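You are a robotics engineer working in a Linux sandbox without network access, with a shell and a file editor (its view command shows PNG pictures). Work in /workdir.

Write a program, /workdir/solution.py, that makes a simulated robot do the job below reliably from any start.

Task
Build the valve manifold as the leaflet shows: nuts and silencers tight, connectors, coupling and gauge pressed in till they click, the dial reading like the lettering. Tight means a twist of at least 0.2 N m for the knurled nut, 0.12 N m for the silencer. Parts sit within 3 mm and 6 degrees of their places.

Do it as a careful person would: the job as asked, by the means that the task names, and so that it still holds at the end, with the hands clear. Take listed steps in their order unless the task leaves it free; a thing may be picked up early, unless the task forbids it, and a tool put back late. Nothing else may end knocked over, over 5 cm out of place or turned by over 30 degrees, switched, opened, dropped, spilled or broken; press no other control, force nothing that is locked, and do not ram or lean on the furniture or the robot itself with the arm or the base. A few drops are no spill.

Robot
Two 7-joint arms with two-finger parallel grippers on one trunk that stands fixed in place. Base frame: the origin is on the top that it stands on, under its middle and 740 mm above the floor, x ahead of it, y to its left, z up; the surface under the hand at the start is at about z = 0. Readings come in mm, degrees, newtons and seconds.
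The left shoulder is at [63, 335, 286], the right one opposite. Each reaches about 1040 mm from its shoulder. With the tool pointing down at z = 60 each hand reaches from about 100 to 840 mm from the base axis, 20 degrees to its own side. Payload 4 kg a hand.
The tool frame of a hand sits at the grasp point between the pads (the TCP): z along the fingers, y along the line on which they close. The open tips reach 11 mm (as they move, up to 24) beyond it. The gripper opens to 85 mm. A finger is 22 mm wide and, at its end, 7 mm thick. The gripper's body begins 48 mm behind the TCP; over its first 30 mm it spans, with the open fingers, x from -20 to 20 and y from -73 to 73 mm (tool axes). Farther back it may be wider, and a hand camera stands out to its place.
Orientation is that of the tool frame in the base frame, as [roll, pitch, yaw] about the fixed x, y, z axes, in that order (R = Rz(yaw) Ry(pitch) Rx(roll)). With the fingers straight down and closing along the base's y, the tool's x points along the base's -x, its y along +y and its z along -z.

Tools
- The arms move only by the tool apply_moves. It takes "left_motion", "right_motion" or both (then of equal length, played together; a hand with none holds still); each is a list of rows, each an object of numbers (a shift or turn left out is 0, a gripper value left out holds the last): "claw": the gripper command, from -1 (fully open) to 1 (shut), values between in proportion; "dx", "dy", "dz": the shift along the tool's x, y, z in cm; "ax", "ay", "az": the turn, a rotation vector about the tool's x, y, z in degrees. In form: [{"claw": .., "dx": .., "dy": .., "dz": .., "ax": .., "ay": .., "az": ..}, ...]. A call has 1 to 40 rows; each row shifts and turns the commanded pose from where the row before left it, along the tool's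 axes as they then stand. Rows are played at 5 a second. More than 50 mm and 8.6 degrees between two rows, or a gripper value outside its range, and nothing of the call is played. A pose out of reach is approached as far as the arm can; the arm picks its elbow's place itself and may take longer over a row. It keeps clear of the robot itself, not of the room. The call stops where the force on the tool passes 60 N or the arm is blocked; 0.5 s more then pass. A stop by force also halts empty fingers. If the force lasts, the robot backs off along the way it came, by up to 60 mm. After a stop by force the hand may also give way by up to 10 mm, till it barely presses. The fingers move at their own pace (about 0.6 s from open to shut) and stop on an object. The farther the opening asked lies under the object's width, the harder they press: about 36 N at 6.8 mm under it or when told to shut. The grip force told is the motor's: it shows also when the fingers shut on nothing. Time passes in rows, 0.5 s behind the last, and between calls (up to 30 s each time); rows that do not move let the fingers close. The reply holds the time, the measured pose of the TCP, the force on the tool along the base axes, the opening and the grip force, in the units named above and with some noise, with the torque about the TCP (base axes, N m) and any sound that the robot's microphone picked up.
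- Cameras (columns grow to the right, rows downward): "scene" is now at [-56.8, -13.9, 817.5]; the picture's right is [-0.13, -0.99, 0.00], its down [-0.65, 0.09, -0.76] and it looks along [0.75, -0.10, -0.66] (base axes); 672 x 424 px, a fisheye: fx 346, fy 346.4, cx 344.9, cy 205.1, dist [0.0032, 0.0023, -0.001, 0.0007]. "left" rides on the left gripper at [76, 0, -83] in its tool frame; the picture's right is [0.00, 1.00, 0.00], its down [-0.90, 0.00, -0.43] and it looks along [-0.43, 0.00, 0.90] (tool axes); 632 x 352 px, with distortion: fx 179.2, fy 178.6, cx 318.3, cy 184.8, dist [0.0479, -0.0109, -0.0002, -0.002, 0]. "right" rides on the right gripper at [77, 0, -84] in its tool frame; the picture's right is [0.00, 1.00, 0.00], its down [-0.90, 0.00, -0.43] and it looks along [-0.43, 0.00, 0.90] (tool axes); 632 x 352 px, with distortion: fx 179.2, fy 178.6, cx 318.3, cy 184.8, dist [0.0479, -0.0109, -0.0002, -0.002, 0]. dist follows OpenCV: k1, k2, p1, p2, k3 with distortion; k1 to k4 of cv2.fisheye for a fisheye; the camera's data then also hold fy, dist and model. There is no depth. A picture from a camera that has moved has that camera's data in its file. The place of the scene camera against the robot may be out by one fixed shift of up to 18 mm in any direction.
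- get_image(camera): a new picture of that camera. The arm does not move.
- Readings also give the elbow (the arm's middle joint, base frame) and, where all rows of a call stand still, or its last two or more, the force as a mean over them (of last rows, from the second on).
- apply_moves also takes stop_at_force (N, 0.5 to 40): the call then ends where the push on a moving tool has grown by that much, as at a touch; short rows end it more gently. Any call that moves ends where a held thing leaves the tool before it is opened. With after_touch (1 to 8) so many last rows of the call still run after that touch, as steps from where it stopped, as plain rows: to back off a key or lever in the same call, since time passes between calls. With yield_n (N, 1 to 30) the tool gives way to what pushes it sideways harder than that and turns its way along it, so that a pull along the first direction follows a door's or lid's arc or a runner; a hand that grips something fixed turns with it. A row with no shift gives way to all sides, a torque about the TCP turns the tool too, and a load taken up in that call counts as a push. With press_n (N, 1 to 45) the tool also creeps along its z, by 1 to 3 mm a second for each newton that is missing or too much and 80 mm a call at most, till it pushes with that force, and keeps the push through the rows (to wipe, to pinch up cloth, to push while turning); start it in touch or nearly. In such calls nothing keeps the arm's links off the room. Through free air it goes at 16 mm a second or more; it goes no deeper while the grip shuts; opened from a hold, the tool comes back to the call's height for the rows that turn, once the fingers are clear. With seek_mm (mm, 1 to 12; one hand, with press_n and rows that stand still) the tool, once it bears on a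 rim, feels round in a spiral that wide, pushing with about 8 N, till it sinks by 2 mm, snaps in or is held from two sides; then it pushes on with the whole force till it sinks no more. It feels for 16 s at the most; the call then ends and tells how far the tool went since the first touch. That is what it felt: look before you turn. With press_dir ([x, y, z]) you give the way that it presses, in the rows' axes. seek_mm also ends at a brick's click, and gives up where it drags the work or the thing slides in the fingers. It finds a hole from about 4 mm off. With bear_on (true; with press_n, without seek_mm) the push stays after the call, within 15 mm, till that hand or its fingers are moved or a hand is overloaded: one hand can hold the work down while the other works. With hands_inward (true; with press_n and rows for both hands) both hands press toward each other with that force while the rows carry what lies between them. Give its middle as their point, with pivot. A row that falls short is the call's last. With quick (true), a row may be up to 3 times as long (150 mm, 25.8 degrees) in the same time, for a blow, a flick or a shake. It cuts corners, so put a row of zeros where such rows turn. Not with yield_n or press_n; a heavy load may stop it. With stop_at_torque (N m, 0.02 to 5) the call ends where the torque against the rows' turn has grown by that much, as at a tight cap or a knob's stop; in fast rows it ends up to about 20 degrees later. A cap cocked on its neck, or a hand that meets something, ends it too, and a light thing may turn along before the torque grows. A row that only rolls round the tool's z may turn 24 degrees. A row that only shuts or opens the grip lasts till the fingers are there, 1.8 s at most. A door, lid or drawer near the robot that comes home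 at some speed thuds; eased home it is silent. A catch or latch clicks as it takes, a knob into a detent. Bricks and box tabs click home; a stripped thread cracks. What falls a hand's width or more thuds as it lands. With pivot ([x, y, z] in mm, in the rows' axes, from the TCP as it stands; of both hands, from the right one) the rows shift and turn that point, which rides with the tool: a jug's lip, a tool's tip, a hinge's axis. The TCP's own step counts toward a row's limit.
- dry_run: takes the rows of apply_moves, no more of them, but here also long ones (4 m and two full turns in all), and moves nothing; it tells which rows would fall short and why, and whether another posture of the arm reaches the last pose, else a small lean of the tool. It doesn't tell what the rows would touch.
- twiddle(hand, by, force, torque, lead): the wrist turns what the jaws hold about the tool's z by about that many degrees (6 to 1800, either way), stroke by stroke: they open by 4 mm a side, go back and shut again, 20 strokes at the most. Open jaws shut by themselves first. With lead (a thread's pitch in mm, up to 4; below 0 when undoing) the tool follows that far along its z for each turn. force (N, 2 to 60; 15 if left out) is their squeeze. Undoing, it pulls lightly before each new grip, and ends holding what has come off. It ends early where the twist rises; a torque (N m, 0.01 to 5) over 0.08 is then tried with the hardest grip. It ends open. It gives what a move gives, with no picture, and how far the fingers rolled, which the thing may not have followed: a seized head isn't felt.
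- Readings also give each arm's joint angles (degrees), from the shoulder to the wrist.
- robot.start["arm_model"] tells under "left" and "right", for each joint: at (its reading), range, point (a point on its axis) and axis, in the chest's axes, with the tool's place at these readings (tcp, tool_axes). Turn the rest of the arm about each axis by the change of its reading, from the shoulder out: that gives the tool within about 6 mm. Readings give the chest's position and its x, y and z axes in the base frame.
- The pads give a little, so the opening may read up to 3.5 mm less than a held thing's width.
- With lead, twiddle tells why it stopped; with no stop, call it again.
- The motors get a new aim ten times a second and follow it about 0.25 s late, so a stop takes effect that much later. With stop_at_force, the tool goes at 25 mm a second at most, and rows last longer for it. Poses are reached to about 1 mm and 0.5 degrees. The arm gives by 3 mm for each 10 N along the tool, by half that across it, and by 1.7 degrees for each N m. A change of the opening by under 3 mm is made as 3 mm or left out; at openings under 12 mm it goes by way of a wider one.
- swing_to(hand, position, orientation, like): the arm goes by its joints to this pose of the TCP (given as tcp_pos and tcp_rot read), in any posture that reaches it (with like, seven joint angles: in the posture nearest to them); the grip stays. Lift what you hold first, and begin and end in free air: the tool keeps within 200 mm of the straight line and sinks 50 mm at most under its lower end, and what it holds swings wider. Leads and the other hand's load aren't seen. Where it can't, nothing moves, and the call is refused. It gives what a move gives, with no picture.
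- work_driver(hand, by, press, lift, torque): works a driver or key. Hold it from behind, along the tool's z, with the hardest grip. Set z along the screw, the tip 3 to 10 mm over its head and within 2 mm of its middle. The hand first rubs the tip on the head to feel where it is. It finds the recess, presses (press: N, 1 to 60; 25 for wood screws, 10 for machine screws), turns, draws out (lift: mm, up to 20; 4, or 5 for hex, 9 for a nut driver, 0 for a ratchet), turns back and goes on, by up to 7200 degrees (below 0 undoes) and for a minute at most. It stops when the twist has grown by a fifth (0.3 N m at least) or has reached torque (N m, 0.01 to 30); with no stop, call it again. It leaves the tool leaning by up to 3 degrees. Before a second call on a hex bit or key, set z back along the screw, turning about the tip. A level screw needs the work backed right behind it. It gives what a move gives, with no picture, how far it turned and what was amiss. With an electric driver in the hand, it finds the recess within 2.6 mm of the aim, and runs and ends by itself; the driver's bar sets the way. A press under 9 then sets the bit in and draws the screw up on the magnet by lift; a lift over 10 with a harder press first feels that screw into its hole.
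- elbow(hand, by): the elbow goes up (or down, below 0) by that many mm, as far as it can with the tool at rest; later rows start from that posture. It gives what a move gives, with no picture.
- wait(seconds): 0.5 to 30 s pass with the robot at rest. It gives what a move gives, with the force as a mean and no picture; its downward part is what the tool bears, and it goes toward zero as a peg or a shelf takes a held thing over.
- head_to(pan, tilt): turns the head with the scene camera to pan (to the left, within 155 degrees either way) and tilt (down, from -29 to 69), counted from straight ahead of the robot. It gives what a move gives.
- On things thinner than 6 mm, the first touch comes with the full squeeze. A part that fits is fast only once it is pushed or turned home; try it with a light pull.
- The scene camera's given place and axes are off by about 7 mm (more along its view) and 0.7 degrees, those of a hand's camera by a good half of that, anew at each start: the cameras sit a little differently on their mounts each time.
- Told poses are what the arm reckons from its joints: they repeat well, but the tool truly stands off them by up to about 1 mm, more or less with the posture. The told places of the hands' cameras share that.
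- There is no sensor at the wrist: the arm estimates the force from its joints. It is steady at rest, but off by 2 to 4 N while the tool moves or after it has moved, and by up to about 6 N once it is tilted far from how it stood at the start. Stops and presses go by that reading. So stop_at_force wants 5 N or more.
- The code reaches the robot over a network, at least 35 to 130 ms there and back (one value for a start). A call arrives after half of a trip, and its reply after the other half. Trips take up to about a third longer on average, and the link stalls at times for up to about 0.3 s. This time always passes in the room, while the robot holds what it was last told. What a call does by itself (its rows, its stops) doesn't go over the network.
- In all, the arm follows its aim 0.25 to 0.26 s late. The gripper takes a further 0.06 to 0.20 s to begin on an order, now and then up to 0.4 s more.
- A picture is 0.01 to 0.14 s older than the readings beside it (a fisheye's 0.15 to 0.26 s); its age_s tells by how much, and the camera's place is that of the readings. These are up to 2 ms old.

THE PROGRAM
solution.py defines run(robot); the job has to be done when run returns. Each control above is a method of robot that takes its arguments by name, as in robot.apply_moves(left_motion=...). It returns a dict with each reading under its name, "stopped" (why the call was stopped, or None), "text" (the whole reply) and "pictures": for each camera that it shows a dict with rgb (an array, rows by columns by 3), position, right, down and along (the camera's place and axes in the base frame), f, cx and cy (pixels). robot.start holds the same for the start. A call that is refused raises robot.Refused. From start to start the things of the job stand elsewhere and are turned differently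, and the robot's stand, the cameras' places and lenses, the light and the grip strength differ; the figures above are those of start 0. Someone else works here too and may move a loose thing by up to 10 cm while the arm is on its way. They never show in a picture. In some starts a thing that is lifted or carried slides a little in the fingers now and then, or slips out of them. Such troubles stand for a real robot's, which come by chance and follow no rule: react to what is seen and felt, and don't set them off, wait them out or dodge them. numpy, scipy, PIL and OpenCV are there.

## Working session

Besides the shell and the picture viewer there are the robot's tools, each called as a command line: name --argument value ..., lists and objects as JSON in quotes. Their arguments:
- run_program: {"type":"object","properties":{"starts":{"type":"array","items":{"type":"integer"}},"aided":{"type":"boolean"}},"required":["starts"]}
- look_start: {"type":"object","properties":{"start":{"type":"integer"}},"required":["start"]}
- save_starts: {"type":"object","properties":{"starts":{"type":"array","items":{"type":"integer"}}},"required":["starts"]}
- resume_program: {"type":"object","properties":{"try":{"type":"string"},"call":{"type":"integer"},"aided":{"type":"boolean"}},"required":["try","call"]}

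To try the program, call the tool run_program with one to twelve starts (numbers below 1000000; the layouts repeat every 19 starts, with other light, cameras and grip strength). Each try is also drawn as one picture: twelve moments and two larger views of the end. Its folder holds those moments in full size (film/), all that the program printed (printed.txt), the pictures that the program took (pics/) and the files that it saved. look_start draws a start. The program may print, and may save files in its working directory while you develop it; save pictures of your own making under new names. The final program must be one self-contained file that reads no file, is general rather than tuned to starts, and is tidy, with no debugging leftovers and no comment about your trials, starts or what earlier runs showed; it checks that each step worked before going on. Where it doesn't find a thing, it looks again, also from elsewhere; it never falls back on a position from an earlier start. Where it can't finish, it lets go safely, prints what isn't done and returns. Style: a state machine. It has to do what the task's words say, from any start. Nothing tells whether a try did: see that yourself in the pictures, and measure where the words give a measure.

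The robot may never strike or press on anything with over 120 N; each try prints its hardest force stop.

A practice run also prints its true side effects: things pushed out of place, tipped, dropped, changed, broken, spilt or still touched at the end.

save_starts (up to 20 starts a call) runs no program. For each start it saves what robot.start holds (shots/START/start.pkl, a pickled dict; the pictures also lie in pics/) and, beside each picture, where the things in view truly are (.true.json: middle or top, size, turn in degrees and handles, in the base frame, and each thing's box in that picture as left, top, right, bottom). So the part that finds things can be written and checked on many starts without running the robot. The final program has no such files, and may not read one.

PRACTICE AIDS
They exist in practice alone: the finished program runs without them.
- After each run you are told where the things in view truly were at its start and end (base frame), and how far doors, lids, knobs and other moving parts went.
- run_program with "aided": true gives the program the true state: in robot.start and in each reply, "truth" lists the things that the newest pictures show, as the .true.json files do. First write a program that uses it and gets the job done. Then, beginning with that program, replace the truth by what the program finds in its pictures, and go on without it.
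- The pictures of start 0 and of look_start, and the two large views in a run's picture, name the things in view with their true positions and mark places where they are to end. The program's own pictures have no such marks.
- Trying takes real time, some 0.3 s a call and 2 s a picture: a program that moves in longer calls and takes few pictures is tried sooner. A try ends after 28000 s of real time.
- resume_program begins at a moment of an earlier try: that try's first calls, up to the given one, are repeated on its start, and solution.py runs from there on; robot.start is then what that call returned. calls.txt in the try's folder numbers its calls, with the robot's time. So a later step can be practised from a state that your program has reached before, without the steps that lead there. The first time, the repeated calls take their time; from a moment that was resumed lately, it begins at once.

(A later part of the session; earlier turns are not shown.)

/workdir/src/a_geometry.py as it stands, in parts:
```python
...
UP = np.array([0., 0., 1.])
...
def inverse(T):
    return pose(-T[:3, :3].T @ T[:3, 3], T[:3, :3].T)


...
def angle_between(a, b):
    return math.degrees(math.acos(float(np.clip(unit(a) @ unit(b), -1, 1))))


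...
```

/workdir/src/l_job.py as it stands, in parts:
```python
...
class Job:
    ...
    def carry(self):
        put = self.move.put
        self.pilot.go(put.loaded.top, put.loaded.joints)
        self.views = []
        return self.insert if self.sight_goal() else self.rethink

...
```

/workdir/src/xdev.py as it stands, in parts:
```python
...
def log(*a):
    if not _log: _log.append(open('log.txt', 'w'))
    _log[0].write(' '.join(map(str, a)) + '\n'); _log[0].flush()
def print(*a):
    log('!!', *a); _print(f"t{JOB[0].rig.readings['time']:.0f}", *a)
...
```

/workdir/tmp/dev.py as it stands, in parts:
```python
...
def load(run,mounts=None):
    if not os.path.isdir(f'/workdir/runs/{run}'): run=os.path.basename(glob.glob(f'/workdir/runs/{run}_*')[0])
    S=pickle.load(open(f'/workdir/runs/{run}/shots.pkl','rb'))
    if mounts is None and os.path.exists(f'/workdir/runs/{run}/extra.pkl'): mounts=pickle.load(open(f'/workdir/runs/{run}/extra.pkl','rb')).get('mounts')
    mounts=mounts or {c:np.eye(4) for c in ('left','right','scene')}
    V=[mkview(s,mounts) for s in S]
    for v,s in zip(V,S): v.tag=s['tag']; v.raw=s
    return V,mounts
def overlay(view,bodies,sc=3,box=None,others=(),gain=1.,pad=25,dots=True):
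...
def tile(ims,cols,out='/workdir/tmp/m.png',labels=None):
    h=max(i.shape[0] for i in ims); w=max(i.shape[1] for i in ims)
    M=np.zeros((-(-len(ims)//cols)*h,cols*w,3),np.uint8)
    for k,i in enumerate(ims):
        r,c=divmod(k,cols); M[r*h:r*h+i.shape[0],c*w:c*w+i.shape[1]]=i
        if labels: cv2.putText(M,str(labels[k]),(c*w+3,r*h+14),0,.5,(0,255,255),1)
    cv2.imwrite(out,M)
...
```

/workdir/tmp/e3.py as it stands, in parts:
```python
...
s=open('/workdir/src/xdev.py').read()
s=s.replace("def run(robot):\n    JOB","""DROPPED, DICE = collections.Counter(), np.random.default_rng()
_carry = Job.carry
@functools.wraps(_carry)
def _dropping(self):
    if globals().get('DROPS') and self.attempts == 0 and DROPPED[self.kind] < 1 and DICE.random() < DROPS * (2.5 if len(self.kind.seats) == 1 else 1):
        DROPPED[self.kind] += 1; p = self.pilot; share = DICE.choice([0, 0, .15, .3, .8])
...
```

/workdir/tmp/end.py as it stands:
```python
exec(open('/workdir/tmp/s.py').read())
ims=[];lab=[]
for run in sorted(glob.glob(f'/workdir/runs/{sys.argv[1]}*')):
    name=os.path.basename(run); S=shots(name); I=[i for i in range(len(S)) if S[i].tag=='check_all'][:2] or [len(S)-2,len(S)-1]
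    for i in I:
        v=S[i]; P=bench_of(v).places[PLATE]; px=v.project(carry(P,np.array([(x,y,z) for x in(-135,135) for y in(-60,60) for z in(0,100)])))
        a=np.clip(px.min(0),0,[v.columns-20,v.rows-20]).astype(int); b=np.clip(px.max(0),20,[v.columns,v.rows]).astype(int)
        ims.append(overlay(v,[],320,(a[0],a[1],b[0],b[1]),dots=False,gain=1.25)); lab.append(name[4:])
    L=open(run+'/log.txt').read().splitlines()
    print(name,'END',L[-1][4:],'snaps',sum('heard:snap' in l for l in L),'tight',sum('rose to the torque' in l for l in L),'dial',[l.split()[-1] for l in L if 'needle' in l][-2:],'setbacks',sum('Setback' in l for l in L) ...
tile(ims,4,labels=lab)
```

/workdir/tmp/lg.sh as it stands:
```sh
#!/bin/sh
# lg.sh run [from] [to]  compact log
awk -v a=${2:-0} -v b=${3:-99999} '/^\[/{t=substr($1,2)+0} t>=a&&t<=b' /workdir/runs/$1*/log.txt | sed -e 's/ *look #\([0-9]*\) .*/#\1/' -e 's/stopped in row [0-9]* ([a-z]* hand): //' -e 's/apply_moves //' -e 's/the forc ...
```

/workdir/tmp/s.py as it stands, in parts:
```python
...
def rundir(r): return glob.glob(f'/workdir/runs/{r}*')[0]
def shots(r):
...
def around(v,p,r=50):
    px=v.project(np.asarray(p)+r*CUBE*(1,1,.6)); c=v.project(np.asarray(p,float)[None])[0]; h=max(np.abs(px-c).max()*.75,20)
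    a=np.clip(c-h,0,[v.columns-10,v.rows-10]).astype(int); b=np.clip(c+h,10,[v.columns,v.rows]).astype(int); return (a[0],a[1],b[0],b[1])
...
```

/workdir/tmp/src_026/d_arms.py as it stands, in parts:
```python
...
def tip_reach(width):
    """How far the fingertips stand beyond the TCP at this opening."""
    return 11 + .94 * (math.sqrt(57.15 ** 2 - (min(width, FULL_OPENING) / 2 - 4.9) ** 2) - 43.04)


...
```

run_program --starts '[200,201,202,203]' --aided true

```text
start 200: the program ran to its end; ended at 2889 s after 1371 calls; force stops 0; side effects: none; picture: runs/029_start200/film.png
truly, at the start (base frame, mm): valve manifold middle [371.0, 267.0, 49.0], turned 54.0 degrees; seal plate middle [613.0, 600.0, 31.0], turned -130.0 degrees; valve body middle [670.0, 552.0, 37.0], turned -130.0 degrees; solenoid coil middle [746.0, 490.0, 38.0], turned -130.0 degrees; seal plate middle [574.0, 553.0, 31.0], turned -130.0 degrees; valve body middle [631.0, 505.0, 37.0], turned -130.0 degrees; solenoid coil middle [707.0, 443.0, 38.0], turned -130.0 degrees; seal plate middle [535.0, 506.0, 31.0], turned -130.0 degrees; valve body middle [593.0, 458.0, 37.0], turned -130.0 degrees; solenoid coil middle [668.0, 396.0, 38.0], turned -130.0 degrees; knurled nut middle [200.0, 169.0, 29.0], turned 135.0 degrees; coil connector middle [247.0, 122.0, 31.0], turned -135.0 degrees; knurled nut middle [157.0, 126.0, 29.0], turned 135.0 degrees; coil connector middle [75.0, 41.0, 12.0], turned 157.0 degrees; knurled nut middle [114.0, 83.0, 29.0], turned 135.0 degrees; coil connector middle [99.0, -8.0, 12.0], turned -11.0 degrees
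truly, at the end (base frame, mm): valve manifold middle [369.0, 266.0, 49.0], turned 54.0 degrees; valve body middle [321.0, 229.0, 46.0], turned 54.0 degrees; solenoid coil middle [329.0, 224.0, 70.0], turned 54.0 degrees; seal plate middle [351.0, 279.0, 30.0], turned 52.0 degrees; valve body middle [389.0, 323.0, 46.0], turned 52.0 degrees; solenoid coil middle [363.0, 270.0, 70.0], turned 54.0 degrees; seal plate middle [318.0, 233.0, 30.0], turned 54.0 degrees; valve body middle [355.0, 277.0, 46.0], turned 54.0 degrees; solenoid coil middle [397.0, 317.0, 70.0], turned 53.0 degrees; knurled nut middle [351.0, 279.0, 92.0], turned 125.0 degrees; coil connector middle [385.0, 254.0, 76.0], turned 54.0 degrees; knurled nut middle [385.0, 326.0, 92.0], turned -115.0 degrees; coil connector middle [352.0, 208.0, 76.0], turned 54.0 degrees; knurled nut middle [317.0, 233.0, 92.0], turned 174.0 degrees; coil connector middle [419.0, 301.0, 76.0], turned 53.0 degrees; silencer middle [279.0, 195.0, 42.0], turned 33.0 degrees
t306 Setback in carry: INJECTED drop of silencer at [ 335.4 -110.4  152.7]
t845 Setback in carry: INJECTED drop of valve body at [670.3 551.6 147.6]
t1226 Setback in carry: INJECTED drop of knurled nut at [198.1  73.8 150.1]
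t1873 Setback in carry: INJECTED drop of connector at [282.6 140.8 157.4]
t2521 Setback in carry: INJECTED drop of gauge at [338.6 121.1 170.1]
t2668 Setback in carry: INJECTED drop of coupling at [322.1  55.2 163.8]

start 201: the program ran to its end; ended at 2853 s after 1353 calls; force stops 0; side effects: none; picture: runs/029_start201/film.png
truly, at the start (base frame, mm): valve manifold middle [303.0, 263.0, 49.0], turned -26.0 degrees; seal plate middle [600.0, 601.0, 31.0], turned -120.0 degrees; valve body middle [664.0, 563.0, 37.0], turned -120.0 degrees; solenoid coil middle [749.0, 514.0, 38.0], turned -120.0 degrees; seal plate middle [569.0, 549.0, 31.0], turned -120.0 degrees; valve body middle [633.0, 511.0, 37.0], turned -120.0 degrees; solenoid coil middle [718.0, 461.0, 38.0], turned -120.0 degrees; seal plate middle [538.0, 496.0, 31.0], turned -120.0 degrees; valve body middle [602.0, 458.0, 37.0], turned -120.0 degrees; solenoid coil middle [687.0, 408.0, 38.0], turned -120.0 degrees; knurled nut middle [200.0, 169.0, 29.0], turned 135.0 degrees; coil connector middle [247.0, 122.0, 31.0], turned -135.0 degrees; knurled nut middle [157.0, 126.0, 29.0], turned 135.0 degrees; coil connector middle [248.0, -106.0, 12.0], turned -12.0 degrees; knurled nut middle [114.0, 83.0, 29.0], turned 135.0 degrees; coil connector middle [161.0, 36.0, 31.0], turned -135.0 degrees
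truly, at the end (base frame, mm): valve manifold middle [304.0, 264.0, 49.0], turned -26.0 degrees; valve body middle [260.0, 305.0, 46.0], turned -26.0 degrees; solenoid coil middle [255.0, 296.0, 70.0], turned -26.0 degrees; valve body middle [312.0, 279.0, 46.0], turned -27.0 degrees; solenoid coil middle [307.0, 270.0, 70.0], turned -27.0 degrees; valve body middle [363.0, 254.0, 46.0], turned -27.0 degrees; solenoid coil middle [359.0, 245.0, 70.0], turned -26.0 degrees; knurled nut middle [314.0, 284.0, 92.0], turned 129.0 degrees; coil connector middle [242.0, 271.0, 76.0], turned -26.0 degrees; knurled nut middle [262.0, 309.0, 92.0], turned 133.0 degrees; coil connector middle [347.0, 220.0, 76.0], turned -26.0 degrees; knurled nut middle [366.0, 258.0, 92.0], turned -180.0 degrees; coil connector middle [295.0, 245.0, 76.0], turned -27.0 degrees; silencer middle [417.0, 242.0, 42.0], turned -173.0 degrees; silencer middle [217.0, 340.0, 42.0], turned 140.0 degrees; air coupling middle [385.0, 190.0, 34.0], turned 128.0 degrees
t317 Setback in carry: INJECTED drop of silencer at [421.4  77.7 147.8]
t686 Setback in carry: INJECTED drop of seal plate at [507.9 404.9 148.1]
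t1097 Setback in lift: stopped in row 8 (left hand): the held thing left the tool; the commanded pose is now the measured one
t1231 Setback in carry: INJECTED drop of coil at [701.5 454.4 146.3]
t1337 Setback in carry: INJECTED drop of knurled nut at [115.   81.7 149.1]
t1945 Setback in carry: INJECTED drop of connector at [233.6 238.3 162.1]
t2399 Setback in carry: INJECTED drop of gauge at [313.8  47.  174.8]
t2694 Setback in carry: INJECTED drop of coupling at [136.7 169.6 140.4]

start 202: the program ran to its end; ended at 2313 s after 1189 calls; force stops 0; side effects: none; picture: runs/029_start202/film.png
truly, at the start (base frame, mm): valve manifold middle [390.0, 401.0, 49.0], turned -178.0 degrees; seal plate middle [660.0, 623.0, 31.0], turned -129.0 degrees; valve body middle [718.0, 575.0, 37.0], turned -129.0 degrees; solenoid coil middle [794.0, 514.0, 38.0], turned -129.0 degrees; seal plate middle [621.0, 575.0, 31.0], turned -129.0 degrees; valve body middle [679.0, 528.0, 37.0], turned -129.0 degrees; solenoid coil middle [755.0, 466.0, 38.0], turned -129.0 degrees; seal plate middle [583.0, 528.0, 31.0], turned -129.0 degrees; valve body middle [641.0, 481.0, 37.0], turned -129.0 degrees; solenoid coil middle [717.0, 419.0, 38.0], turned -129.0 degrees; knurled nut middle [200.0, 169.0, 29.0], turned 135.0 degrees; coil connector middle [280.0, 162.0, 12.0], turned -126.0 degrees; knurled nut middle [157.0, 126.0, 29.0], turned 135.0 degrees; coil connector middle [204.0, 79.0, 31.0], turned -135.0 degrees; knurled nut middle [114.0, 83.0, 29.0], turned 135.0 degrees; coil connector middle [161.0, 36.0, 31.0], turned -135.0 degrees
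truly, at the end (base frame, mm): valve manifold middle [389.0, 401.0, 49.0], turned -178.0 degrees; seal plate middle [332.0, 377.0, 30.0], turned -179.0 degrees; valve body middle [332.0, 382.0, 46.0], turned -178.0 degrees; solenoid coil middle [332.0, 392.0, 70.0], turned -178.0 degrees; valve body middle [447.0, 386.0, 46.0], turned -178.0 degrees; solenoid coil middle [390.0, 394.0, 70.0], turned -178.0 degrees; valve body middle [390.0, 384.0, 46.0], turned -178.0 degrees; solenoid coil middle [447.0, 396.0, 70.0], turned -178.0 degrees; knurled nut middle [448.0, 381.0, 92.0], turned 57.0 degrees; coil connector middle [331.0, 420.0, 76.0], turned -178.0 degrees; knurled nut middle [390.0, 379.0, 92.0], turned 128.0 degrees; coil connector middle [389.0, 422.0, 76.0], turned -178.0 degrees; knurled nut middle [332.0, 377.0, 92.0], turned 145.0 degrees; coil connector middle [446.0, 424.0, 76.0], turned -178.0 degrees; silencer middle [279.0, 367.0, 42.0], turned -11.0 degrees; silencer middle [501.0, 375.0, 42.0], turned -145.0 degrees
t316 Setback in carry: INJECTED drop of silencer at [270.8  43.9 152.1]
t818 Setback in carry: INJECTED drop of valve body at [714.4 579.1 150.7]
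t896 Setback in carry: INJECTED drop of coil at [699.4 410.5 153.3]
t1612 Setback in carry: INJECTED drop of connector at [209.5  74.5 157.5]
t1897 Setback in carry: INJECTED drop of gauge at [357.  -73.5 155.6]
t2062 Setback in carry: INJECTED drop of coupling at [ 277.9 -124.5  151.7]

start 203: the program ran to its end; ended at 1188 s after 581 calls; force stops 0; side effects: none; picture: runs/029_start203/film.png
truly, at the start (base frame, mm): valve manifold middle [392.0, 247.0, 49.0], turned -54.0 degrees; seal plate middle [625.0, 544.0, 31.0], turned -160.0 degrees; valve body middle [651.0, 474.0, 37.0], turned -160.0 degrees; solenoid coil middle [685.0, 382.0, 38.0], turned -160.0 degrees; seal plate middle [568.0, 523.0, 31.0], turned -160.0 degrees; valve body middle [594.0, 452.0, 37.0], turned -160.0 degrees; solenoid coil middle [628.0, 360.0, 38.0], turned -160.0 degrees; seal plate middle [511.0, 502.0, 31.0], turned -160.0 degrees; valve body middle [537.0, 431.0, 37.0], turned -160.0 degrees; solenoid coil middle [571.0, 339.0, 38.0], turned -160.0 degrees; knurled nut middle [200.0, 169.0, 29.0], turned 135.0 degrees; coil connector middle [364.0, 77.0, 12.0], turned 53.0 degrees; knurled nut middle [157.0, 126.0, 29.0], turned 135.0 degrees; coil connector middle [204.0, 79.0, 31.0], turned -135.0 degrees; knurled nut middle [114.0, 83.0, 29.0], turned 135.0 degrees; coil connector middle [232.0, -107.0, 12.0], turned -79.0 degrees
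truly, at the end (base frame, mm): valve manifold middle [391.0, 247.0, 49.0], turned -54.0 degrees; seal plate middle [625.0, 544.0, 31.0], turned -160.0 degrees; valve body middle [651.0, 474.0, 37.0], turned -160.0 degrees; solenoid coil middle [685.0, 382.0, 38.0], turned -160.0 degrees; seal plate middle [568.0, 523.0, 31.0], turned -160.0 degrees; valve body middle [594.0, 452.0, 37.0], turned -160.0 degrees; solenoid coil middle [628.0, 360.0, 38.0], turned -160.0 degrees; seal plate middle [511.0, 502.0, 31.0], turned -160.0 degrees; valve body middle [537.0, 431.0, 37.0], turned -160.0 degrees; solenoid coil middle [571.0, 339.0, 38.0], turned -160.0 degrees; knurled nut middle [200.0, 169.0, 29.0], turned 135.0 degrees; coil connector middle [364.0, 77.0, 12.0], turned 61.0 degrees; knurled nut middle [157.0, 126.0, 29.0], turned 135.0 degrees; coil connector middle [204.0, 79.0, 31.0], turned -135.0 degrees; knurled nut middle [114.0, 83.0, 29.0], turned 135.0 degrees; coil connector middle [232.0, -107.0, 12.0], turned -79.0 degrees
t268 Setback in carry: INJECTED drop of silencer at [253.   28.3 156.6]
t292 Setback in grasp: the fingers have missed the silencer
t768 Setback in lift: stopped in row 4 (left hand): the held thing left the tool; the commanded pose is now the measured one
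t935 Setback in lift: stopped in row 1 (left hand): the held thing left the tool; the commanded pose is now the measured one
t1110 Setback in lift: stopped in row 9 (right hand): the held thing left the tool; the commanded pose is now the measured one
t1167 Setback in lift: stopped in row 10 (right hand): the held thing left the tool; the commanded pose is now the measured one
t1188 Not done: 1 x silencer
t1188 Not done: 3 x seal plate
t1188 Not done: 3 x valve body
t1188 Not done: 3 x coil
t1188 Not done: 3 x knurled nut
t1188 Not done: 3 x connector
t1188 Not done: 1 x gauge
t1188 Not done: 1 x coupling
```

```bash
cd /workdir; python tmp/end.py 029; W=250 tmp/lg.sh 029_start203 120 1200 | cut -c1-250
```

```text
029_start200 END 2889.4 snaps 5 tight 5 dial ['0.0', '1.0'] setbacks 6 backoff 3 rethink 3 search 6 flip 2 thud 5
029_start201 END 2852.7 snaps 5 tight 5 dial ['0.0', '0.0'] setbacks 8 backoff 0 rethink 3 search 8 flip 0 thud 7
029_start202 END 2312.5 snaps 5 tight 5 dial ['0.0', '0.0'] setbacks 6 backoff 0 rethink 1 search 6 flip 0 thud 5
029_start203 END 1188.0 snaps 0 tight 1 dial [] setbacks 6 backoff 0 rethink 2 search 6 flip 0 thud 1
[132s choose| PLAN left c90 w23 table | lean27^ sl0 op14 at[306. -108. 13.] | lean27^ sl0 op14 at[233. -252. 13.] cpu40
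[132s approach|#16| part c2.4 m0.91 [-0.1 -0.1 0.5 0 -0.6 -0.1]|#17| part c2.3 m0.89 [0.1 0 0. 0 0 0 ]
[176s grasp| feel short-0.3 miss[0.8 -0.2] | grip 22.3
[186s carry|#18| hold [1.2 0.8 0.1 0.2 1. 0 ] 
[196s insert|#19| hold [0.2 0.4 -0.2 0 0.8 0. ] | c78 z29.8 w22.3 stop:force | feel short2.5 miss[0.2 0.1] h0.2
[203s release| add silencer p[233.3 -251.7 13.3] yaw-30.0 tilt102.0 loose|#20
[208s choose| PLAN left c71 w23 pocket | lean57^ sl0 op14 at[233. -252. 13.] | lean45v sl0 op14 at[252. 29. 25.] cpu4
[208s approach|#21| part c2.1 m0.96 [0.7 -0.3 1.2 0 0.5 0.1]|#22| part c2.4 m0.94 [0.3 0 0.2 0 -0.9 -0.2]
[219s grasp| feel short-0.9 miss[0. 0.1] | grip 22.3
[228s carry|#23| hold [1.4 0.5 0.5 0.3 -0.1 0 ] | refit tings m0.84 d[1. 1.2 -0.2]
[237s insert|#24| hold [0.2 0.2 0. -0.1 0. 0. ] | refit tings m0.75 d[-0.4 -0.3 0.2]| feel short-0.2 miss[0.2 0.4] h-2.4
[244s release| add silencer p[252.4 28.1 21.9] yaw-30.0 tilt0.0 placed|#25
[248s verify| standing silencer c2.5 m0.88 [0.1 0.1 -0.1 -0.1 0 0. ]| -> standing
[248s choose| PLAN left c21 w23 seat | lean0^ sl0 op14 at[253. 28. 22.] | lean0^ sl0 op14 arc[-72, 48] at[480. 174. 28.] cpu2
[248s approach|#26| part c2.0 m0.76 [0.2 0.1 0 0. 0 -0.1]|#27| part c2.1 m0.80 [0.1 0.2 0 0. 0 -0.1]
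[257s grasp| feel short-0.3 miss[0. -0.6] | grip 22.3
[262s lift| grip 0.0|!! Setback in carry: INJECTED drop of silencer at [253. 28.3 156.6]
[268s recover
[268s search|#28|#29| add silencer p[252.6 28.8 22. ] yaw-135.0 tilt0.3 placed
[280s choose| PLAN left c24 w23 seat | lean0^ sl0 op14 at[253. 29. 22.] | lean0^ sl0 op14 arc[-72, 48] at[480. 174. 28.] cpu2
[280s approach|#30| part c1.6 m0.55 [-0.4 0.7 0 0 0 0 ]|#31| part c1.1 m0.52 [0 0.4 0 0. 0. 0. ]
[288s grasp| c141 z61.7 w36.8 stop:force | feel short13.1 miss[0.1 -0.2] |!! Setback in grasp: the fingers have missed the silencer
[292s recover
[294s examine|#32|#33| add silencer p[252. 29.9 21.8] yaw-135.1 tilt0.3 placed
[305s choose| PLAN left c35 w23 seat | lean0^ sl0 op14 at[252. 30. 22.] | lean0^ sl0 op14 arc[-72, 48] at[480. 174. 28.] cpu2
[305s approach|#34| part c0.4 m0.31 [0.2 -0.8 0. 0 0. 0.1]
[310s examine|#35|#36| add silencer p[252.4 29.6 21.7] yaw-135.1 tilt0.1 placed
[320s choose| PLAN left c36 w23 seat | lean0^ sl0 op14 at[252. 30. 22.] | lean0^ sl0 op14 arc[-72, 48] at[480. 174. 28.] cpu2
[320s approach|#37| part c0.6 m0.60 [-0.2 0.3 0. 0 0. 0 ]|#38| part c0.4 m0.53 [0.1 -0.6 0 0 0. -0.1]
[329s grasp| feel short-0.8 miss[-0.2 -0.5] | grip 24.0
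[338s carry|#39| hold None 
[343s rethink
[343s carry|#40| hold None 
[346s rethink
[346s carry|#41| hold None 
[349s insert|#42| hold None | feel short1.7 miss[0. 0.1] h-0.2
[355s tighten| c190 twiddle  z51.9 w35.5 | c192 twiddle  z52.0 w0.0 stop:the jaws are shut, and hold nothing 
[366s release| add silencer p[479.7 174.4 28. ] yaw35.8 tilt0.0 placed|#43
[372s verify| standing silencer None|#44|#45| standing silencer None| -> lost
[382s search|#46|#47| identify silencer c1.9 m0.93 M3.09 p[460.3 162.4 40.3] yaw-144.4 tilt102.7| identify silencer c0.2 m0.13 M0.27 p[483.6 247.8 34.6] yaw-155.8 tilt155.0| add silencer p[460.3 162.4 40.3] yaw-144.4 tilt102.7 loose
[394s examine|#48|#49| identify silencer c1.9 m0.91 M3.09 p[460.7 162.5 41.4] yaw-143.3 tilt102.0| add silencer p[460.7 162.5 41.4] yaw-143.3 tilt102.0 loose
[407s choose| PLAN left c97 w23 table | lean3^ sl0 op14 at[461. 162. 41.] | lean15^ sl15 op14 at[233. -252. 13.] cpu35
[407s approach|#50| part c2.3 m0.96 [-0.2 0 0. 0. 0.6 0.1]|#51| part c2.4 m0.93 [0 0. 0 0 0.4 0.1]
[447s grasp| feel short-0.6 miss[-0.4 0.3] | grip 22.3
[456s carry|#52| hold [-0.3 -0.3 -0.1 0.1 0.1 0 ] 
[462s insert|#53| hold [0.1 -0.5 0.1 0 0.2 0. ] | feel short2.2 miss[-0.1 -0.7] h-0.2
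[468s release| add silencer p[233.3 -251.7 13.3] yaw-26.8 tilt102.0 loose|#54
[474s choose| PLAN left c70 w23 pocket | lean42v sl0 op14 at[233. -252. 13.] | lean60^ sl0 op14 at[295. 72. 25.] cpu2
[474s approach|#55| part c1.2 m0.53 [-0.2 -0.2 0.8 0 -1.6 -0.3]| identify silencer c2.4 m0.89 M3.39 p[227.5 -247.5 12.8] yaw139.1 tilt102.2
[484s choose| PLAN left c86 w23 pocket | lean57^ sl6 op14 at[227. -247. 13.] | lean45v sl0 op14 at[252. 30. 25.] cpu2
[484s approach|#56| part c2.4 m0.92 [0.1 -0.2 0.7 -0.1 -0.7 -0.1]|#57| part c2.2 m0.84 [0.1 -0.1 0.3 0. 0.4 0.1]
[501s grasp| feel short-0.3 miss[-0.1 0.3] | grip 22.8
[510s carry| REFUSED swing_to it found no way there; nothing moved|#58| hold [1.1 -0.6 0.4 -0.5 -0.3 0. ] 
[520s insert|#59| hold [-0.2 -0.1 -0.1 0.2 0 0 ] | refit tings m0.78 d[-0.1 0.1 0 ]| feel short0.1 miss[0.1 -0.5] h-1.5
[526s release| add silencer p[253.1 30. 22. ] yaw150.1 tilt0.0 placed|#60
[531s verify| refit tings m0.75 d[0 0.2 0. ]| standing silencer c2.5 m0.86 [-0.4 0.1 0.2 0 -0.1 0. ]| -> standing
[531s choose| PLAN left c37 w23 seat | lean0v sl0 op14 at[253. 30. 22.] | lean0^ sl0 op14 arc[-48, 72] at[350. 354. 28.] cpu2
[531s approach|#61| part c2.0 m0.74 [-0.1 0.1 0 0. 0 0 ]|#62| part c2.1 m0.76 [0.1 -0.1 0. 0. 0 -0.2]
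[542s grasp| feel short0.1 miss[-0.1 0.2] | grip 22.8
[552s carry|#63| hold [0.1 0.6 0.1 0.3 -0.7 0 ] 
[562s insert|#64| hold [0.6 -0.1 0.1 0.4 0.4 0. ] | c300 z60.1 w22.8 stop:force | feel short7.3 miss[-0.3 0.3] h5.5
[568s tighten| c331 twiddle  z55.1 w34.4 | c333 twiddle  z54.6 w34.4 | c335 twiddle  z55.0 w34.4 | c337 twiddle  z54.6 w34.4 stop:the twist at the wrist rose to the torque asked for 
[680s release| add silencer p[349.8 354. 28.1] yaw-144.2 tilt0.0 placed|#65
[686s verify| standing silencer c1.1 m0.84 [0.1 -0.2 0.1 -0.1 -0.2 0. ]| -> HOME
[686s choose| PLAN left c167 w44 table | lean32^ sl12 op14 at[390. 45. 13.] | lean19^ sl12 op14 at[233. -252. 13.] cpu18
[686s approach|#66| part c2.3 m0.97 [-0.4 0.7 -0.2 -0.3 -0.1 -0.1]|#67| part c2.4 m0.94 [-0.1 0.2 -0.1 0.3 0.2 0.1]
[712s grasp| feel short-0.4 miss[-0.4 -0.6] | grip 43.9
[722s carry|#68| hold [-0.2 0.3 -0.1 -0.1 0.1 0 ] 
[736s insert|#69| hold [-0.1 0.1 -0.1 -0.1 0.1 -0.1] | feel short3.1 miss[0.2 -0.5] h1.7
[743s release| add silencer p[233.3 -251.7 13.3] yaw-67.8 tilt102.0 loose|#70
[748s choose| PLAN left c71 w23 pocket | lean42v sl0 op14 at[233. -252. 13.] | lean60^ sl0 op14 at[296. 72. 25.] cpu2
[748s approach|#71| part c2.4 m0.86 [1.7 -0.3 1.3 0 -1.1 -0.2]|#72| part c2.0 m0.84 [0.2 0. 0 0. -0.6 -0.1]
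[759s grasp| feel short-0.4 miss[-0.7 0. ] | grip 22.3
[764s lift| c384 {} z147.2 w0.0 stop:the held thing left the tool; the comman heard:thud |!! Setback in lift: the held thing left the tool; the commanded pose is now the measured one
[768s recover
[768s search|#73|#74| identify silencer c2.3 m0.88 M3.05 p[199.3 -229.6 13.3] yaw-10.2 tilt102.0| identify silencer c0.9 m0.12 M0.74 p[205. -91.8 34.6] yaw-108.1 tilt155.0| identify silencer c0.9 m0.17 M0.78 p[264.7 -117. 35.8] yaw-113.9 tilt169.1| a
[781s examine|#75|#76| identify silencer c2.1 m0.90 M2.89 p[199.3 -229.5 13.3] yaw-9.4 tilt102.0| add silencer p[199.3 -229.5 13.3] yaw-9.4 tilt102.0 loose
[796s choose| PLAN right c151 w23 table | lean15v sl15 op14 at[199. -230. 13.] | lean3v sl0 op14 at[312. -247. 13.] cpu14
[796s approach|#77| seek plate m0.47 d[-1.1 6.1 0.7]|#78|#79|#80| calibrate n4 [-3.6 -2.2 13.9 0.2 -0.2 0. ]| adjust [-3. -2.4 13.4 0.2 -0.4 0.1]|#81| part c2.1 m0.83 [-1.6 -0.4 0. 0 0.1 0. ]|#82| part c1.9 m0.86 [0. 0 0.1 0. -0.1 0 ]
[866s grasp| feel short0.4 miss[0.1 0.6] | grip 22.8
[875s carry|#83| hold [-1. -0.5 -0.4 0.2 0.2 0. ] 
[882s insert|#84| hold [0.3 -0.1 0.1 0 0.1 0 ] | c435 z32.1 w22.8 stop:force | feel short2.2 miss[0.3 0. ] h0.3
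[890s release| add silencer p[311.7 -246.7 13.3] yaw60.0 tilt102.0 loose|#85
[894s choose| PLAN left c107 w23 pocket | lean42v sl0 op14 at[312. -247. 13.] | lean60^ sl0 op14 at[296. 73. 25.] cpu2
[894s approach|#86| part c1.3 m0.48 [0.6 -0.1 0.4 0 -1.3 -0.3]| identify silencer c2.6 m0.86 M3.53 p[313.5 -240.2 12.7] yaw-111.1 tilt101.6
[911s choose| PLAN left c98 w23 table | lean27v sl5 op14 at[314. -240. 13.] | lean27v sl0 op14 at[233. -252. 13.] cpu9
[911s approach|#87| part c2.8 m0.98 [-0.3 0.2 -0.7 0 -0.5 -0.1]|#88| part c2.6 m0.85 [0.2 0. -0.3 0. 0.4 0.1]
[927s grasp| feel short0.0 miss[-0.3 -0.1] | grip 22.8
[932s lift| c458 {} z74.7 w0.0 stop:the held thing left the tool; the comman |!! Setback in lift: the held thing left the tool; the commanded pose is now the measured one
[935s recover
[936s search|#89|#90| identify silencer c2.2 m0.83 M2.51 p[279.3 -227.9 35.3] yaw154.2 tilt177.2| identify silencer c0.3 m0.13 M0.37 p[299.1 -105.4 34.6] yaw107.5 tilt155.0| identify silencer c0.7 m0.03 M0.47 p[177. -132.7 36.3] yaw-122.1 tilt159.5| 
[947s examine|#91|#92| identify silencer c2.1 m0.85 M2.48 p[279.5 -228.4 35.3] yaw159.7 tilt177.9| add silencer p[279.5 -228.4 35.3] yaw159.7 tilt177.9 loose
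[958s choose| PLAN left c25 w23 table | lean47^ sl1 op14 at[280. -228. 35.] | lean33v sl0 op14 at[347. -160. 13.] cpu45
[958s approach|#93| part c2.7 m0.85 [-0.3 0.6 0. 0. 0.1 0 ]|#94| part c2.8 m0.84 [0.3 -0.2 0.1 0.9 0.7 0. ]
[996s grasp| feel short-0.1 miss[-0.5 -0.2] | grip 22.8
[1005s carry| REFUSED swing_to it found no way there; nothing moved|#95| hold [1.1 -0.1 0.3 0. 0.3 0 ] 
[1015s insert|#96| hold [0.2 0.4 0 0.1 0.7 0. ] | feel short1.5 miss[0. -0.1] h-0.7
[1022s release| add silencer p[346.5 -160. 13.3] yaw-90.0 tilt102.0 loose|#97
[1027s choose| PLAN right c117 w23 table | lean12^ sl0 op14 at[347. -160. 13.] | lean12^ sl0 op14 at[392. -153. 13.] cpu13
[1027s approach|#98| part c2.4 m0.89 [-0.7 -0.3 1.3 0 1.2 0.3]|#99| part c2.2 m0.90 [-0.2 -0.1 0.6 0 0 0 ]
[1062s grasp| feel short0.0 miss[-0.1 -0.1] | grip 22.3
[1072s carry|#100| hold [0.8 0 0. 0 0.8 0. ] 
[1081s insert|#101| hold [0.2 -0.1 -0.1 0 0.6 0. ] | c526 z30.4 w22.3 stop:force | feel short1.9 miss[0.1 0 ] h0.1
[1088s release| add silencer p[391.7 -153.3 13.3] yaw120.0 tilt102.0 loose|#102
[1093s choose| PLAN right c88 w23 table | lean12^ sl0 op14 at[392. -153. 13.] | lean12^ sl0 op14 at[293. -252. 13.] cpu5
[1093s approach|#103| part c2.2 m0.90 [-0.6 0. 0 0 0.4 0.1]|#104| part c2.1 m0.86 [-0.6 0. 0 0 0.5 0.1]
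[1103s grasp| feel short-0.5 miss[0.5 0.1] | grip 22.3
[1108s lift| c542 {'stop_at_force': 20} z71.0 w0.0 stop:the held thing left the tool; the comma |!! Setback in lift: the held thing left the tool; the commanded pose is now the measured one
[1110s recover
[1112s search|#105|#106| identify silencer c2.2 m0.93 M3.01 p[407.9 -147.9 13.3] yaw-64.7 tilt102.0| identify silencer c1.5 m0.08 M1.10 p[389.1 -42.6 36.5] yaw175.0 tilt170.1| identify silencer c1.4 m0.15 M1.09 p[366.8 -97.5 36.7] yaw175.2 tilt175.2|
[1124s examine|#107|#108| identify silencer c2.4 m0.88 M3.10 p[408.5 -148.8 13.3] yaw-67.0 tilt102.0| add silencer p[408.5 -148.8 13.3] yaw-67.0 tilt102.0 loose
[1137s choose| PLAN right c91 w23 table | lean12v sl0 op14 at[408. -149. 13.] | lean12v sl0 op14 at[293. -252. 13.] cpu7
[1137s approach|#109| part c2.4 m0.87 [0.3 0 0.2 0 0.3 0.1]|#110| part c2.0 m0.81 [0.4 0. -0.1 0 -0.6 -0.1]
[1160s grasp| feel short-0.5 miss[-0.1 -0.7] | grip 22.8
[1164s lift| c571 {'stop_at_force': 20} z74.8 w0.0 stop:the held thing left the tool; the comm |!! Setback in lift: the held thing left the tool; the commanded pose is now the measured one
[1167s recover
[1169s search|#111|#112| identify silencer c2.2 m0.88 M2.94 p[412.1 -147.5 13.3] yaw-77.6 tilt102.0| identify silencer c1.0 m0.20 M0.84 p[387.4 -91.4 33.6] yaw-125.9 tilt155.1| identify silencer c1.0 m0.16 M0.82 p[386.4 -95.6 37. ] yaw-170.1 tilt169.
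[1182s finish|!! Not done: 1 x silencer|!! Not done: 3 x seal plate|!! Not done: 3 x valve body|!! Not done: 3 x coil|!! Not done: 3 x knurled nut|!! Not done: 3 x connector|!! Not done: 1 x gauge|!! Not done: 1 x coupling|END 1188.0
```

```bash
cd /workdir; cat > tmp/n3.py <<'E'
exec(open('/workdir/tmp/s.py').read())
S=shots('029_start203'); ims=[];lab=[]
for i in [28,29,30,31,32,33,37,38,39,42,103,104]:
    v=S[i]; 
    ts=[t for t in v.raw['truth'] if 'centre' in t and 'silencer' in str(t)]
    ref=(252,29,40) if i<39 else v.tools[v.camera][:3,3]
    t=min(ts,key=lambda t:np.linalg.norm(np.array(t['centre'])-ref)); print(i,t['centre'],t['tilt'])
    ims.append(overlay(v,[],250,around(v,np.array(t['centre']),40),dots=False,gain=1.1)); lab.append(f'{i}')
tile(ims,6,labels=lab)
E
python tmp/n3.py; grep -h "left the tool" -A1 runs/02[0-9]*/log.txt | grep -c "Setback"; for f in runs/02[0-9]*/log.txt; do grep -A1 "!! Setback.*left the tool" $f | grep recover | awk -v f=$f '{printf "%s %s %s | ", $1, $4, $5} END{if(NR) print f}'; done
```

```text
21
[489s silencer left | [1891s connector right | runs/021_start78/log.txt
[417s silencer right | runs/022_start83/log.txt
[143s silencer right | [246s silencer right | [973s valve body | runs/024_start85/log.txt
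[472s silencer left | runs/025_start89/log.txt
[882s valve body | runs/026_start93/log.txt
[1945s valve body | [2206s coil left | runs/027_start101/log.txt
[278s silencer left | [428s silencer left | runs/027_start96/log.txt
[272s silencer left | runs/027_start97/log.txt
[410s silencer left | runs/028_start115/log.txt
[218s silencer left | [319s silencer left | runs/028_start116/log.txt
[1097s coil left | runs/029_start201/log.txt
[768s silencer left | [935s silencer left | [1110s silencer right | [1167s silencer right | runs/029_start203/log.txtTraceback (most recent call last):
  File "/workdir/tmp/n3.py", line 7, in <module>
    t=min(ts,key=lambda t:np.linalg.norm(np.array(t['centre'])-ref)); print(i,t['centre'],t['tilt'])
ValueError: min() iterable argument is empty
```

```bash
cd /workdir; python - <<'E'
import glob,re,collections
C=collections.defaultdict(lambda:[0,0,[]])
for f in sorted(glob.glob('/workdir/runs/02[1-9]*/log.txt')):
    L=open(f).read().splitlines(); plan=None; cur=None; n=0
    for i,l in enumerate(L):
        if l.startswith('  PLAN'): plan=l
        m=re.match(r'\[(\d+)s c\d+\] (\w+) (.*) (left|right)',l)
        if m and m.group(2)=='lift':
            n+=1
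            p=re.match(r'  PLAN \w+ c\d+ w(\d+) (\w+) \| lean(\d+). sl(\d+).*?at\[(.*?)\] \| lean(\d+)',plan)
            z=float(p.group(5).split()[2])
            cur=(m.group(3),'w'+p.group(1),'table' if z<16 else 'tray',p.group(2), (int(p.group(3))+7)//15*15) if m.group(3)=='silencer' else (m.group(3),)
            C[cur][0]+=1
        if m: state=m.group(2)
        if 'Setback' in l and 'left the tool' in l:
            C[cur][1]+=1; C[cur][2].append(f"{f.split('start')[1][:-8]}#{n}:{state[0]}")
for k in sorted(C): print(k,*C[k])
E
```

```text
('coil',) 99 2 ['101#26:l', '201#14:l']
('connector',) 169 1 ['78#22:i']
('coupling',) 65 0 []
('gauge',) 57 0 []
('knurled nut',) 98 0 []
('seal plate',) 120 0 []
('silencer', 'w23', 'table', 'pocket', 45) 36 5 ['85#3:l', '89#5:c', '97#2:l', '116#3:c', '203#9:l']
('silencer', 'w23', 'table', 'pocket', 60) 15 0 []
('silencer', 'w23', 'table', 'table', 0) 8 1 ['96#2:l']
('silencer', 'w23', 'table', 'table', 15) 12 2 ['203#14:l', '203#15:l']
('silencer', 'w23', 'table', 'table', 30) 8 2 ['116#1:l', '203#11:l']
('silencer', 'w23', 'table', 'table', 45) 1 0 []
('silencer', 'w23', 'tray', 'seat', 0) 77 3 ['83#4:c', '85#1:c', '96#5:l']
('silencer', 'w23', 'tray', 'table', 0) 2 0 []
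('silencer', 'w23', 'tray', 'table', 15) 2 0 []
('silencer', 'w23', 'tray', 'table', 45) 1 0 []
('silencer', 'w44', 'table', 'table', 15) 15 1 ['78#4:c']
('silencer', 'w44', 'table', 'table', 30) 6 1 ['115#3:c']
('valve body',) 125 3 ['85#14:l', '93#9:l', '101#21:c']
```

```bash
cd /workdir; cat > tmp/n4.py <<'E'
exec(open('/workdir/tmp/s.py').read())
seen=collections.Counter()
for run in ['029_start203','028_start116','025_start89','024_start85','028_start115','024_start87']:
    raw=pickle.load(open(rundir(run)+'/shots.pkl','rb'))
    for i,d in enumerate(raw):
        if d['kind']==0 and d['tag']=='carry' and d['hold']:
            T,w=d['hold']; tip=carry(T,(0,0,tip_reach(w))); z=T[:3,2]
            c=carry(inverse(T),(0,0,5.35))
            print(run[-3:],i,f'w{w:.0f} lean{angle_between(z,-UP):.0f} base centre in tool x{c[0]:.1f} beyond tip {tip_reach(w)-c[2]:.1f}  force',d[d['cam']+'_grasp_force'],d[d['cam']+'_gripper_width'])
E
python tmp/n4.py
```

```text
203 18 w23 lean75 base centre in tool x-0.8 beyond tip 4.6  force 33.0 22.3
203 23 w23 lean45 base centre in tool x0.6 beyond tip 0.5  force 32.5 22.3
203 39 w23 lean0 base centre in tool x0.2 beyond tip 3.4  force 32.8 24.0
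203 40 w23 lean0 base centre in tool x0.2 beyond tip 3.4  force 33.2 24.0
203 41 w23 lean0 base centre in tool x0.2 beyond tip 3.4  force 32.7 24.0
203 52 w23 lean105 base centre in tool x-0.1 beyond tip 3.9  force 32.7 22.3
203 58 w23 lean45 base centre in tool x0.0 beyond tip -0.2  force 32.7 22.8
203 63 w23 lean0 base centre in tool x0.4 beyond tip 2.9  force 32.8 22.8
203 68 w44 lean90 base centre in tool x-6.4 beyond tip 2.1  force 32.9 43.9
203 83 w23 lean105 base centre in tool x-7.9 beyond tip 3.5  force 32.8 22.8
203 95 w23 lean135 base centre in tool x3.7 beyond tip 5.5  force 32.8 22.8
203 100 w23 lean90 base centre in tool x0.6 beyond tip 5.3  force 32.4 22.3
116 28 w23 lean90 base centre in tool x-3.3 beyond tip 5.1  force 36.6 22.4
116 39 w23 lean105 base centre in tool x0.3 beyond tip 7.0  force 37.3 22.4
116 44 w23 lean60 base centre in tool x-4.2 beyond tip 2.6  force 36.5 22.4
116 49 w23 lean0 base centre in tool x-0.2 beyond tip 2.6  force 36.7 22.8
116 54 w44 lean90 base centre in tool x10.1 beyond tip 1.1  force 36.7 44.0
116 59 w23 lean60 base centre in tool x-4.1 beyond tip 2.8  force 36.4 22.4
116 64 w23 lean0 base centre in tool x-0.4 beyond tip 2.8  force 36.4 22.4
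t89 18 w23 lean60 base centre in tool x-3.1 beyond tip 5.2  force 30.8 22.4
t89 23 w23 lean45 base centre in tool x0.7 beyond tip 0.1  force 30.9 22.4
t89 28 w23 lean0 base centre in tool x-0.3 beyond tip 2.5  force 30.9 22.7
t89 33 w44 lean90 base centre in tool x-9.7 beyond tip 1.5  force 31.1 44.0
t89 44 w23 lean45 base centre in tool x0.1 beyond tip 0.2  force 30.7 22.4
t89 49 w23 lean0 base centre in tool x0.3 beyond tip 3.0  force 30.9 22.7
t85 22 w23 lean105 base centre in tool x-0.0 beyond tip 6.2  force 32.5 22.8
t85 34 w23 lean45 base centre in tool x-0.1 beyond tip -0.9  force 33.1 22.8
t85 39 w23 lean0 base centre in tool x0.4 beyond tip 2.6  force 32.6 22.8
t85 44 w44 lean90 base centre in tool x-0.8 beyond tip 3.7  force 32.5 44.4
t85 49 w23 lean60 base centre in tool x-3.3 beyond tip 3.2  force 32.7 22.4
t85 54 w23 lean0 base centre in tool x0.1 beyond tip 2.9  force 32.8 22.8
115 22 w23 lean60 base centre in tool x-3.3 beyond tip 3.1  force 29.9 22.4
115 27 w23 lean0 base centre in tool x0.0 beyond tip 3.1  force 29.8 22.8
115 38 w23 lean45 base centre in tool x-0.2 beyond tip 0.1  force 30.0 22.8
115 43 w23 lean0 base centre in tool x-0.0 beyond tip 2.6  force 29.8 22.4
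t87 16 w23 lean0 base centre in tool x-0.0 beyond tip 2.1  force 44.3 22.8
t87 21 w44 lean90 base centre in tool x-0.3 beyond tip 3.6  force 43.8 44.4
t87 27 w23 lean60 base centre in tool x-3.5 beyond tip 0.2  force 43.6 22.3
t87 36 w23 lean0 base centre in tool x-0.4 beyond tip 2.8  force 44.0 22.8
```

```bash
cd /workdir; cat > tmp/n5.py <<'E'
import pickle,glob,numpy as np,re
R=[]
for f in sorted(glob.glob('/workdir/runs/02[1-9]*/shots.pkl')):
    raw=pickle.load(open(f,'rb')); F=[d[d['cam']+'_grasp_force'] for d in raw if d['hold']]
    L=open(f.replace('shots.pkl','log.txt')).read()
    if F: R.append((round(float(np.median(F))),f.split('/')[3],len(re.findall('Setback.*left the tool',L)),L.count('] lift silencer'),L.count('] lift ')))
for r in sorted(R): print(r)
E
python tmp/n5.py; grep -n "left the tool" runs/029_start203/calls.txt | head; sed -n '538,545p' runs/029_start203/calls.txt | cut -c1-250
```

```text
(29, '021_start84', 0, 4, 25)
(29, '028_start118', 0, 4, 25)
(30, '027_start99', 0, 5, 38)
(30, '028_start115', 1, 5, 23)
(31, '022_start77', 0, 5, 9)
(31, '023_start77', 0, 5, 23)
(31, '025_start89', 1, 7, 29)
(31, '028_start98', 0, 4, 23)
(32, '025_start91', 0, 6, 29)
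(32, '027_start97', 1, 8, 30)
(33, '022_start81', 0, 2, 6)
(33, '023_start81', 0, 2, 21)
(33, '024_start85', 3, 8, 31)
(33, '026_start100', 0, 2, 28)
(33, '026_start94', 0, 4, 25)
(33, '029_start203', 4, 15, 15)
(34, '021_start78', 2, 6, 28)
(34, '024_start86', 0, 4, 26)
(35, '026_start95', 0, 6, 27)
(36, '021_start82', 0, 2, 20)
(36, '024_start88', 0, 4, 24)
(36, '029_start201', 1, 5, 37)
(36, '029_start202', 0, 5, 32)
(37, '027_start96', 2, 9, 44)
(37, '028_start116', 2, 9, 31)
(39, '021_start76', 0, 5, 29)
(39, '029_start200', 0, 5, 36)
(40, '026_start93', 1, 4, 25)
(41, '022_start80', 0, 4, 7)
(41, '023_start80', 0, 4, 24)
(42, '027_start101', 2, 2, 46)
(43, '022_start83', 1, 7, 10)
(43, '023_start83', 0, 4, 23)
(43, '025_start90', 0, 4, 22)
(44, '024_start87', 0, 4, 24)
(45, '025_start92', 0, 4, 21)
538 1106.5 s apply_moves
539 1107.5 s apply_moves
540 1109.6 s apply_moves
541 1110.4 s apply_moves
542 1111.8 s apply_moves
543 1113.1 s apply_moves
544 1115.1 s swing_to
545 1115.9 s apply_moves
```

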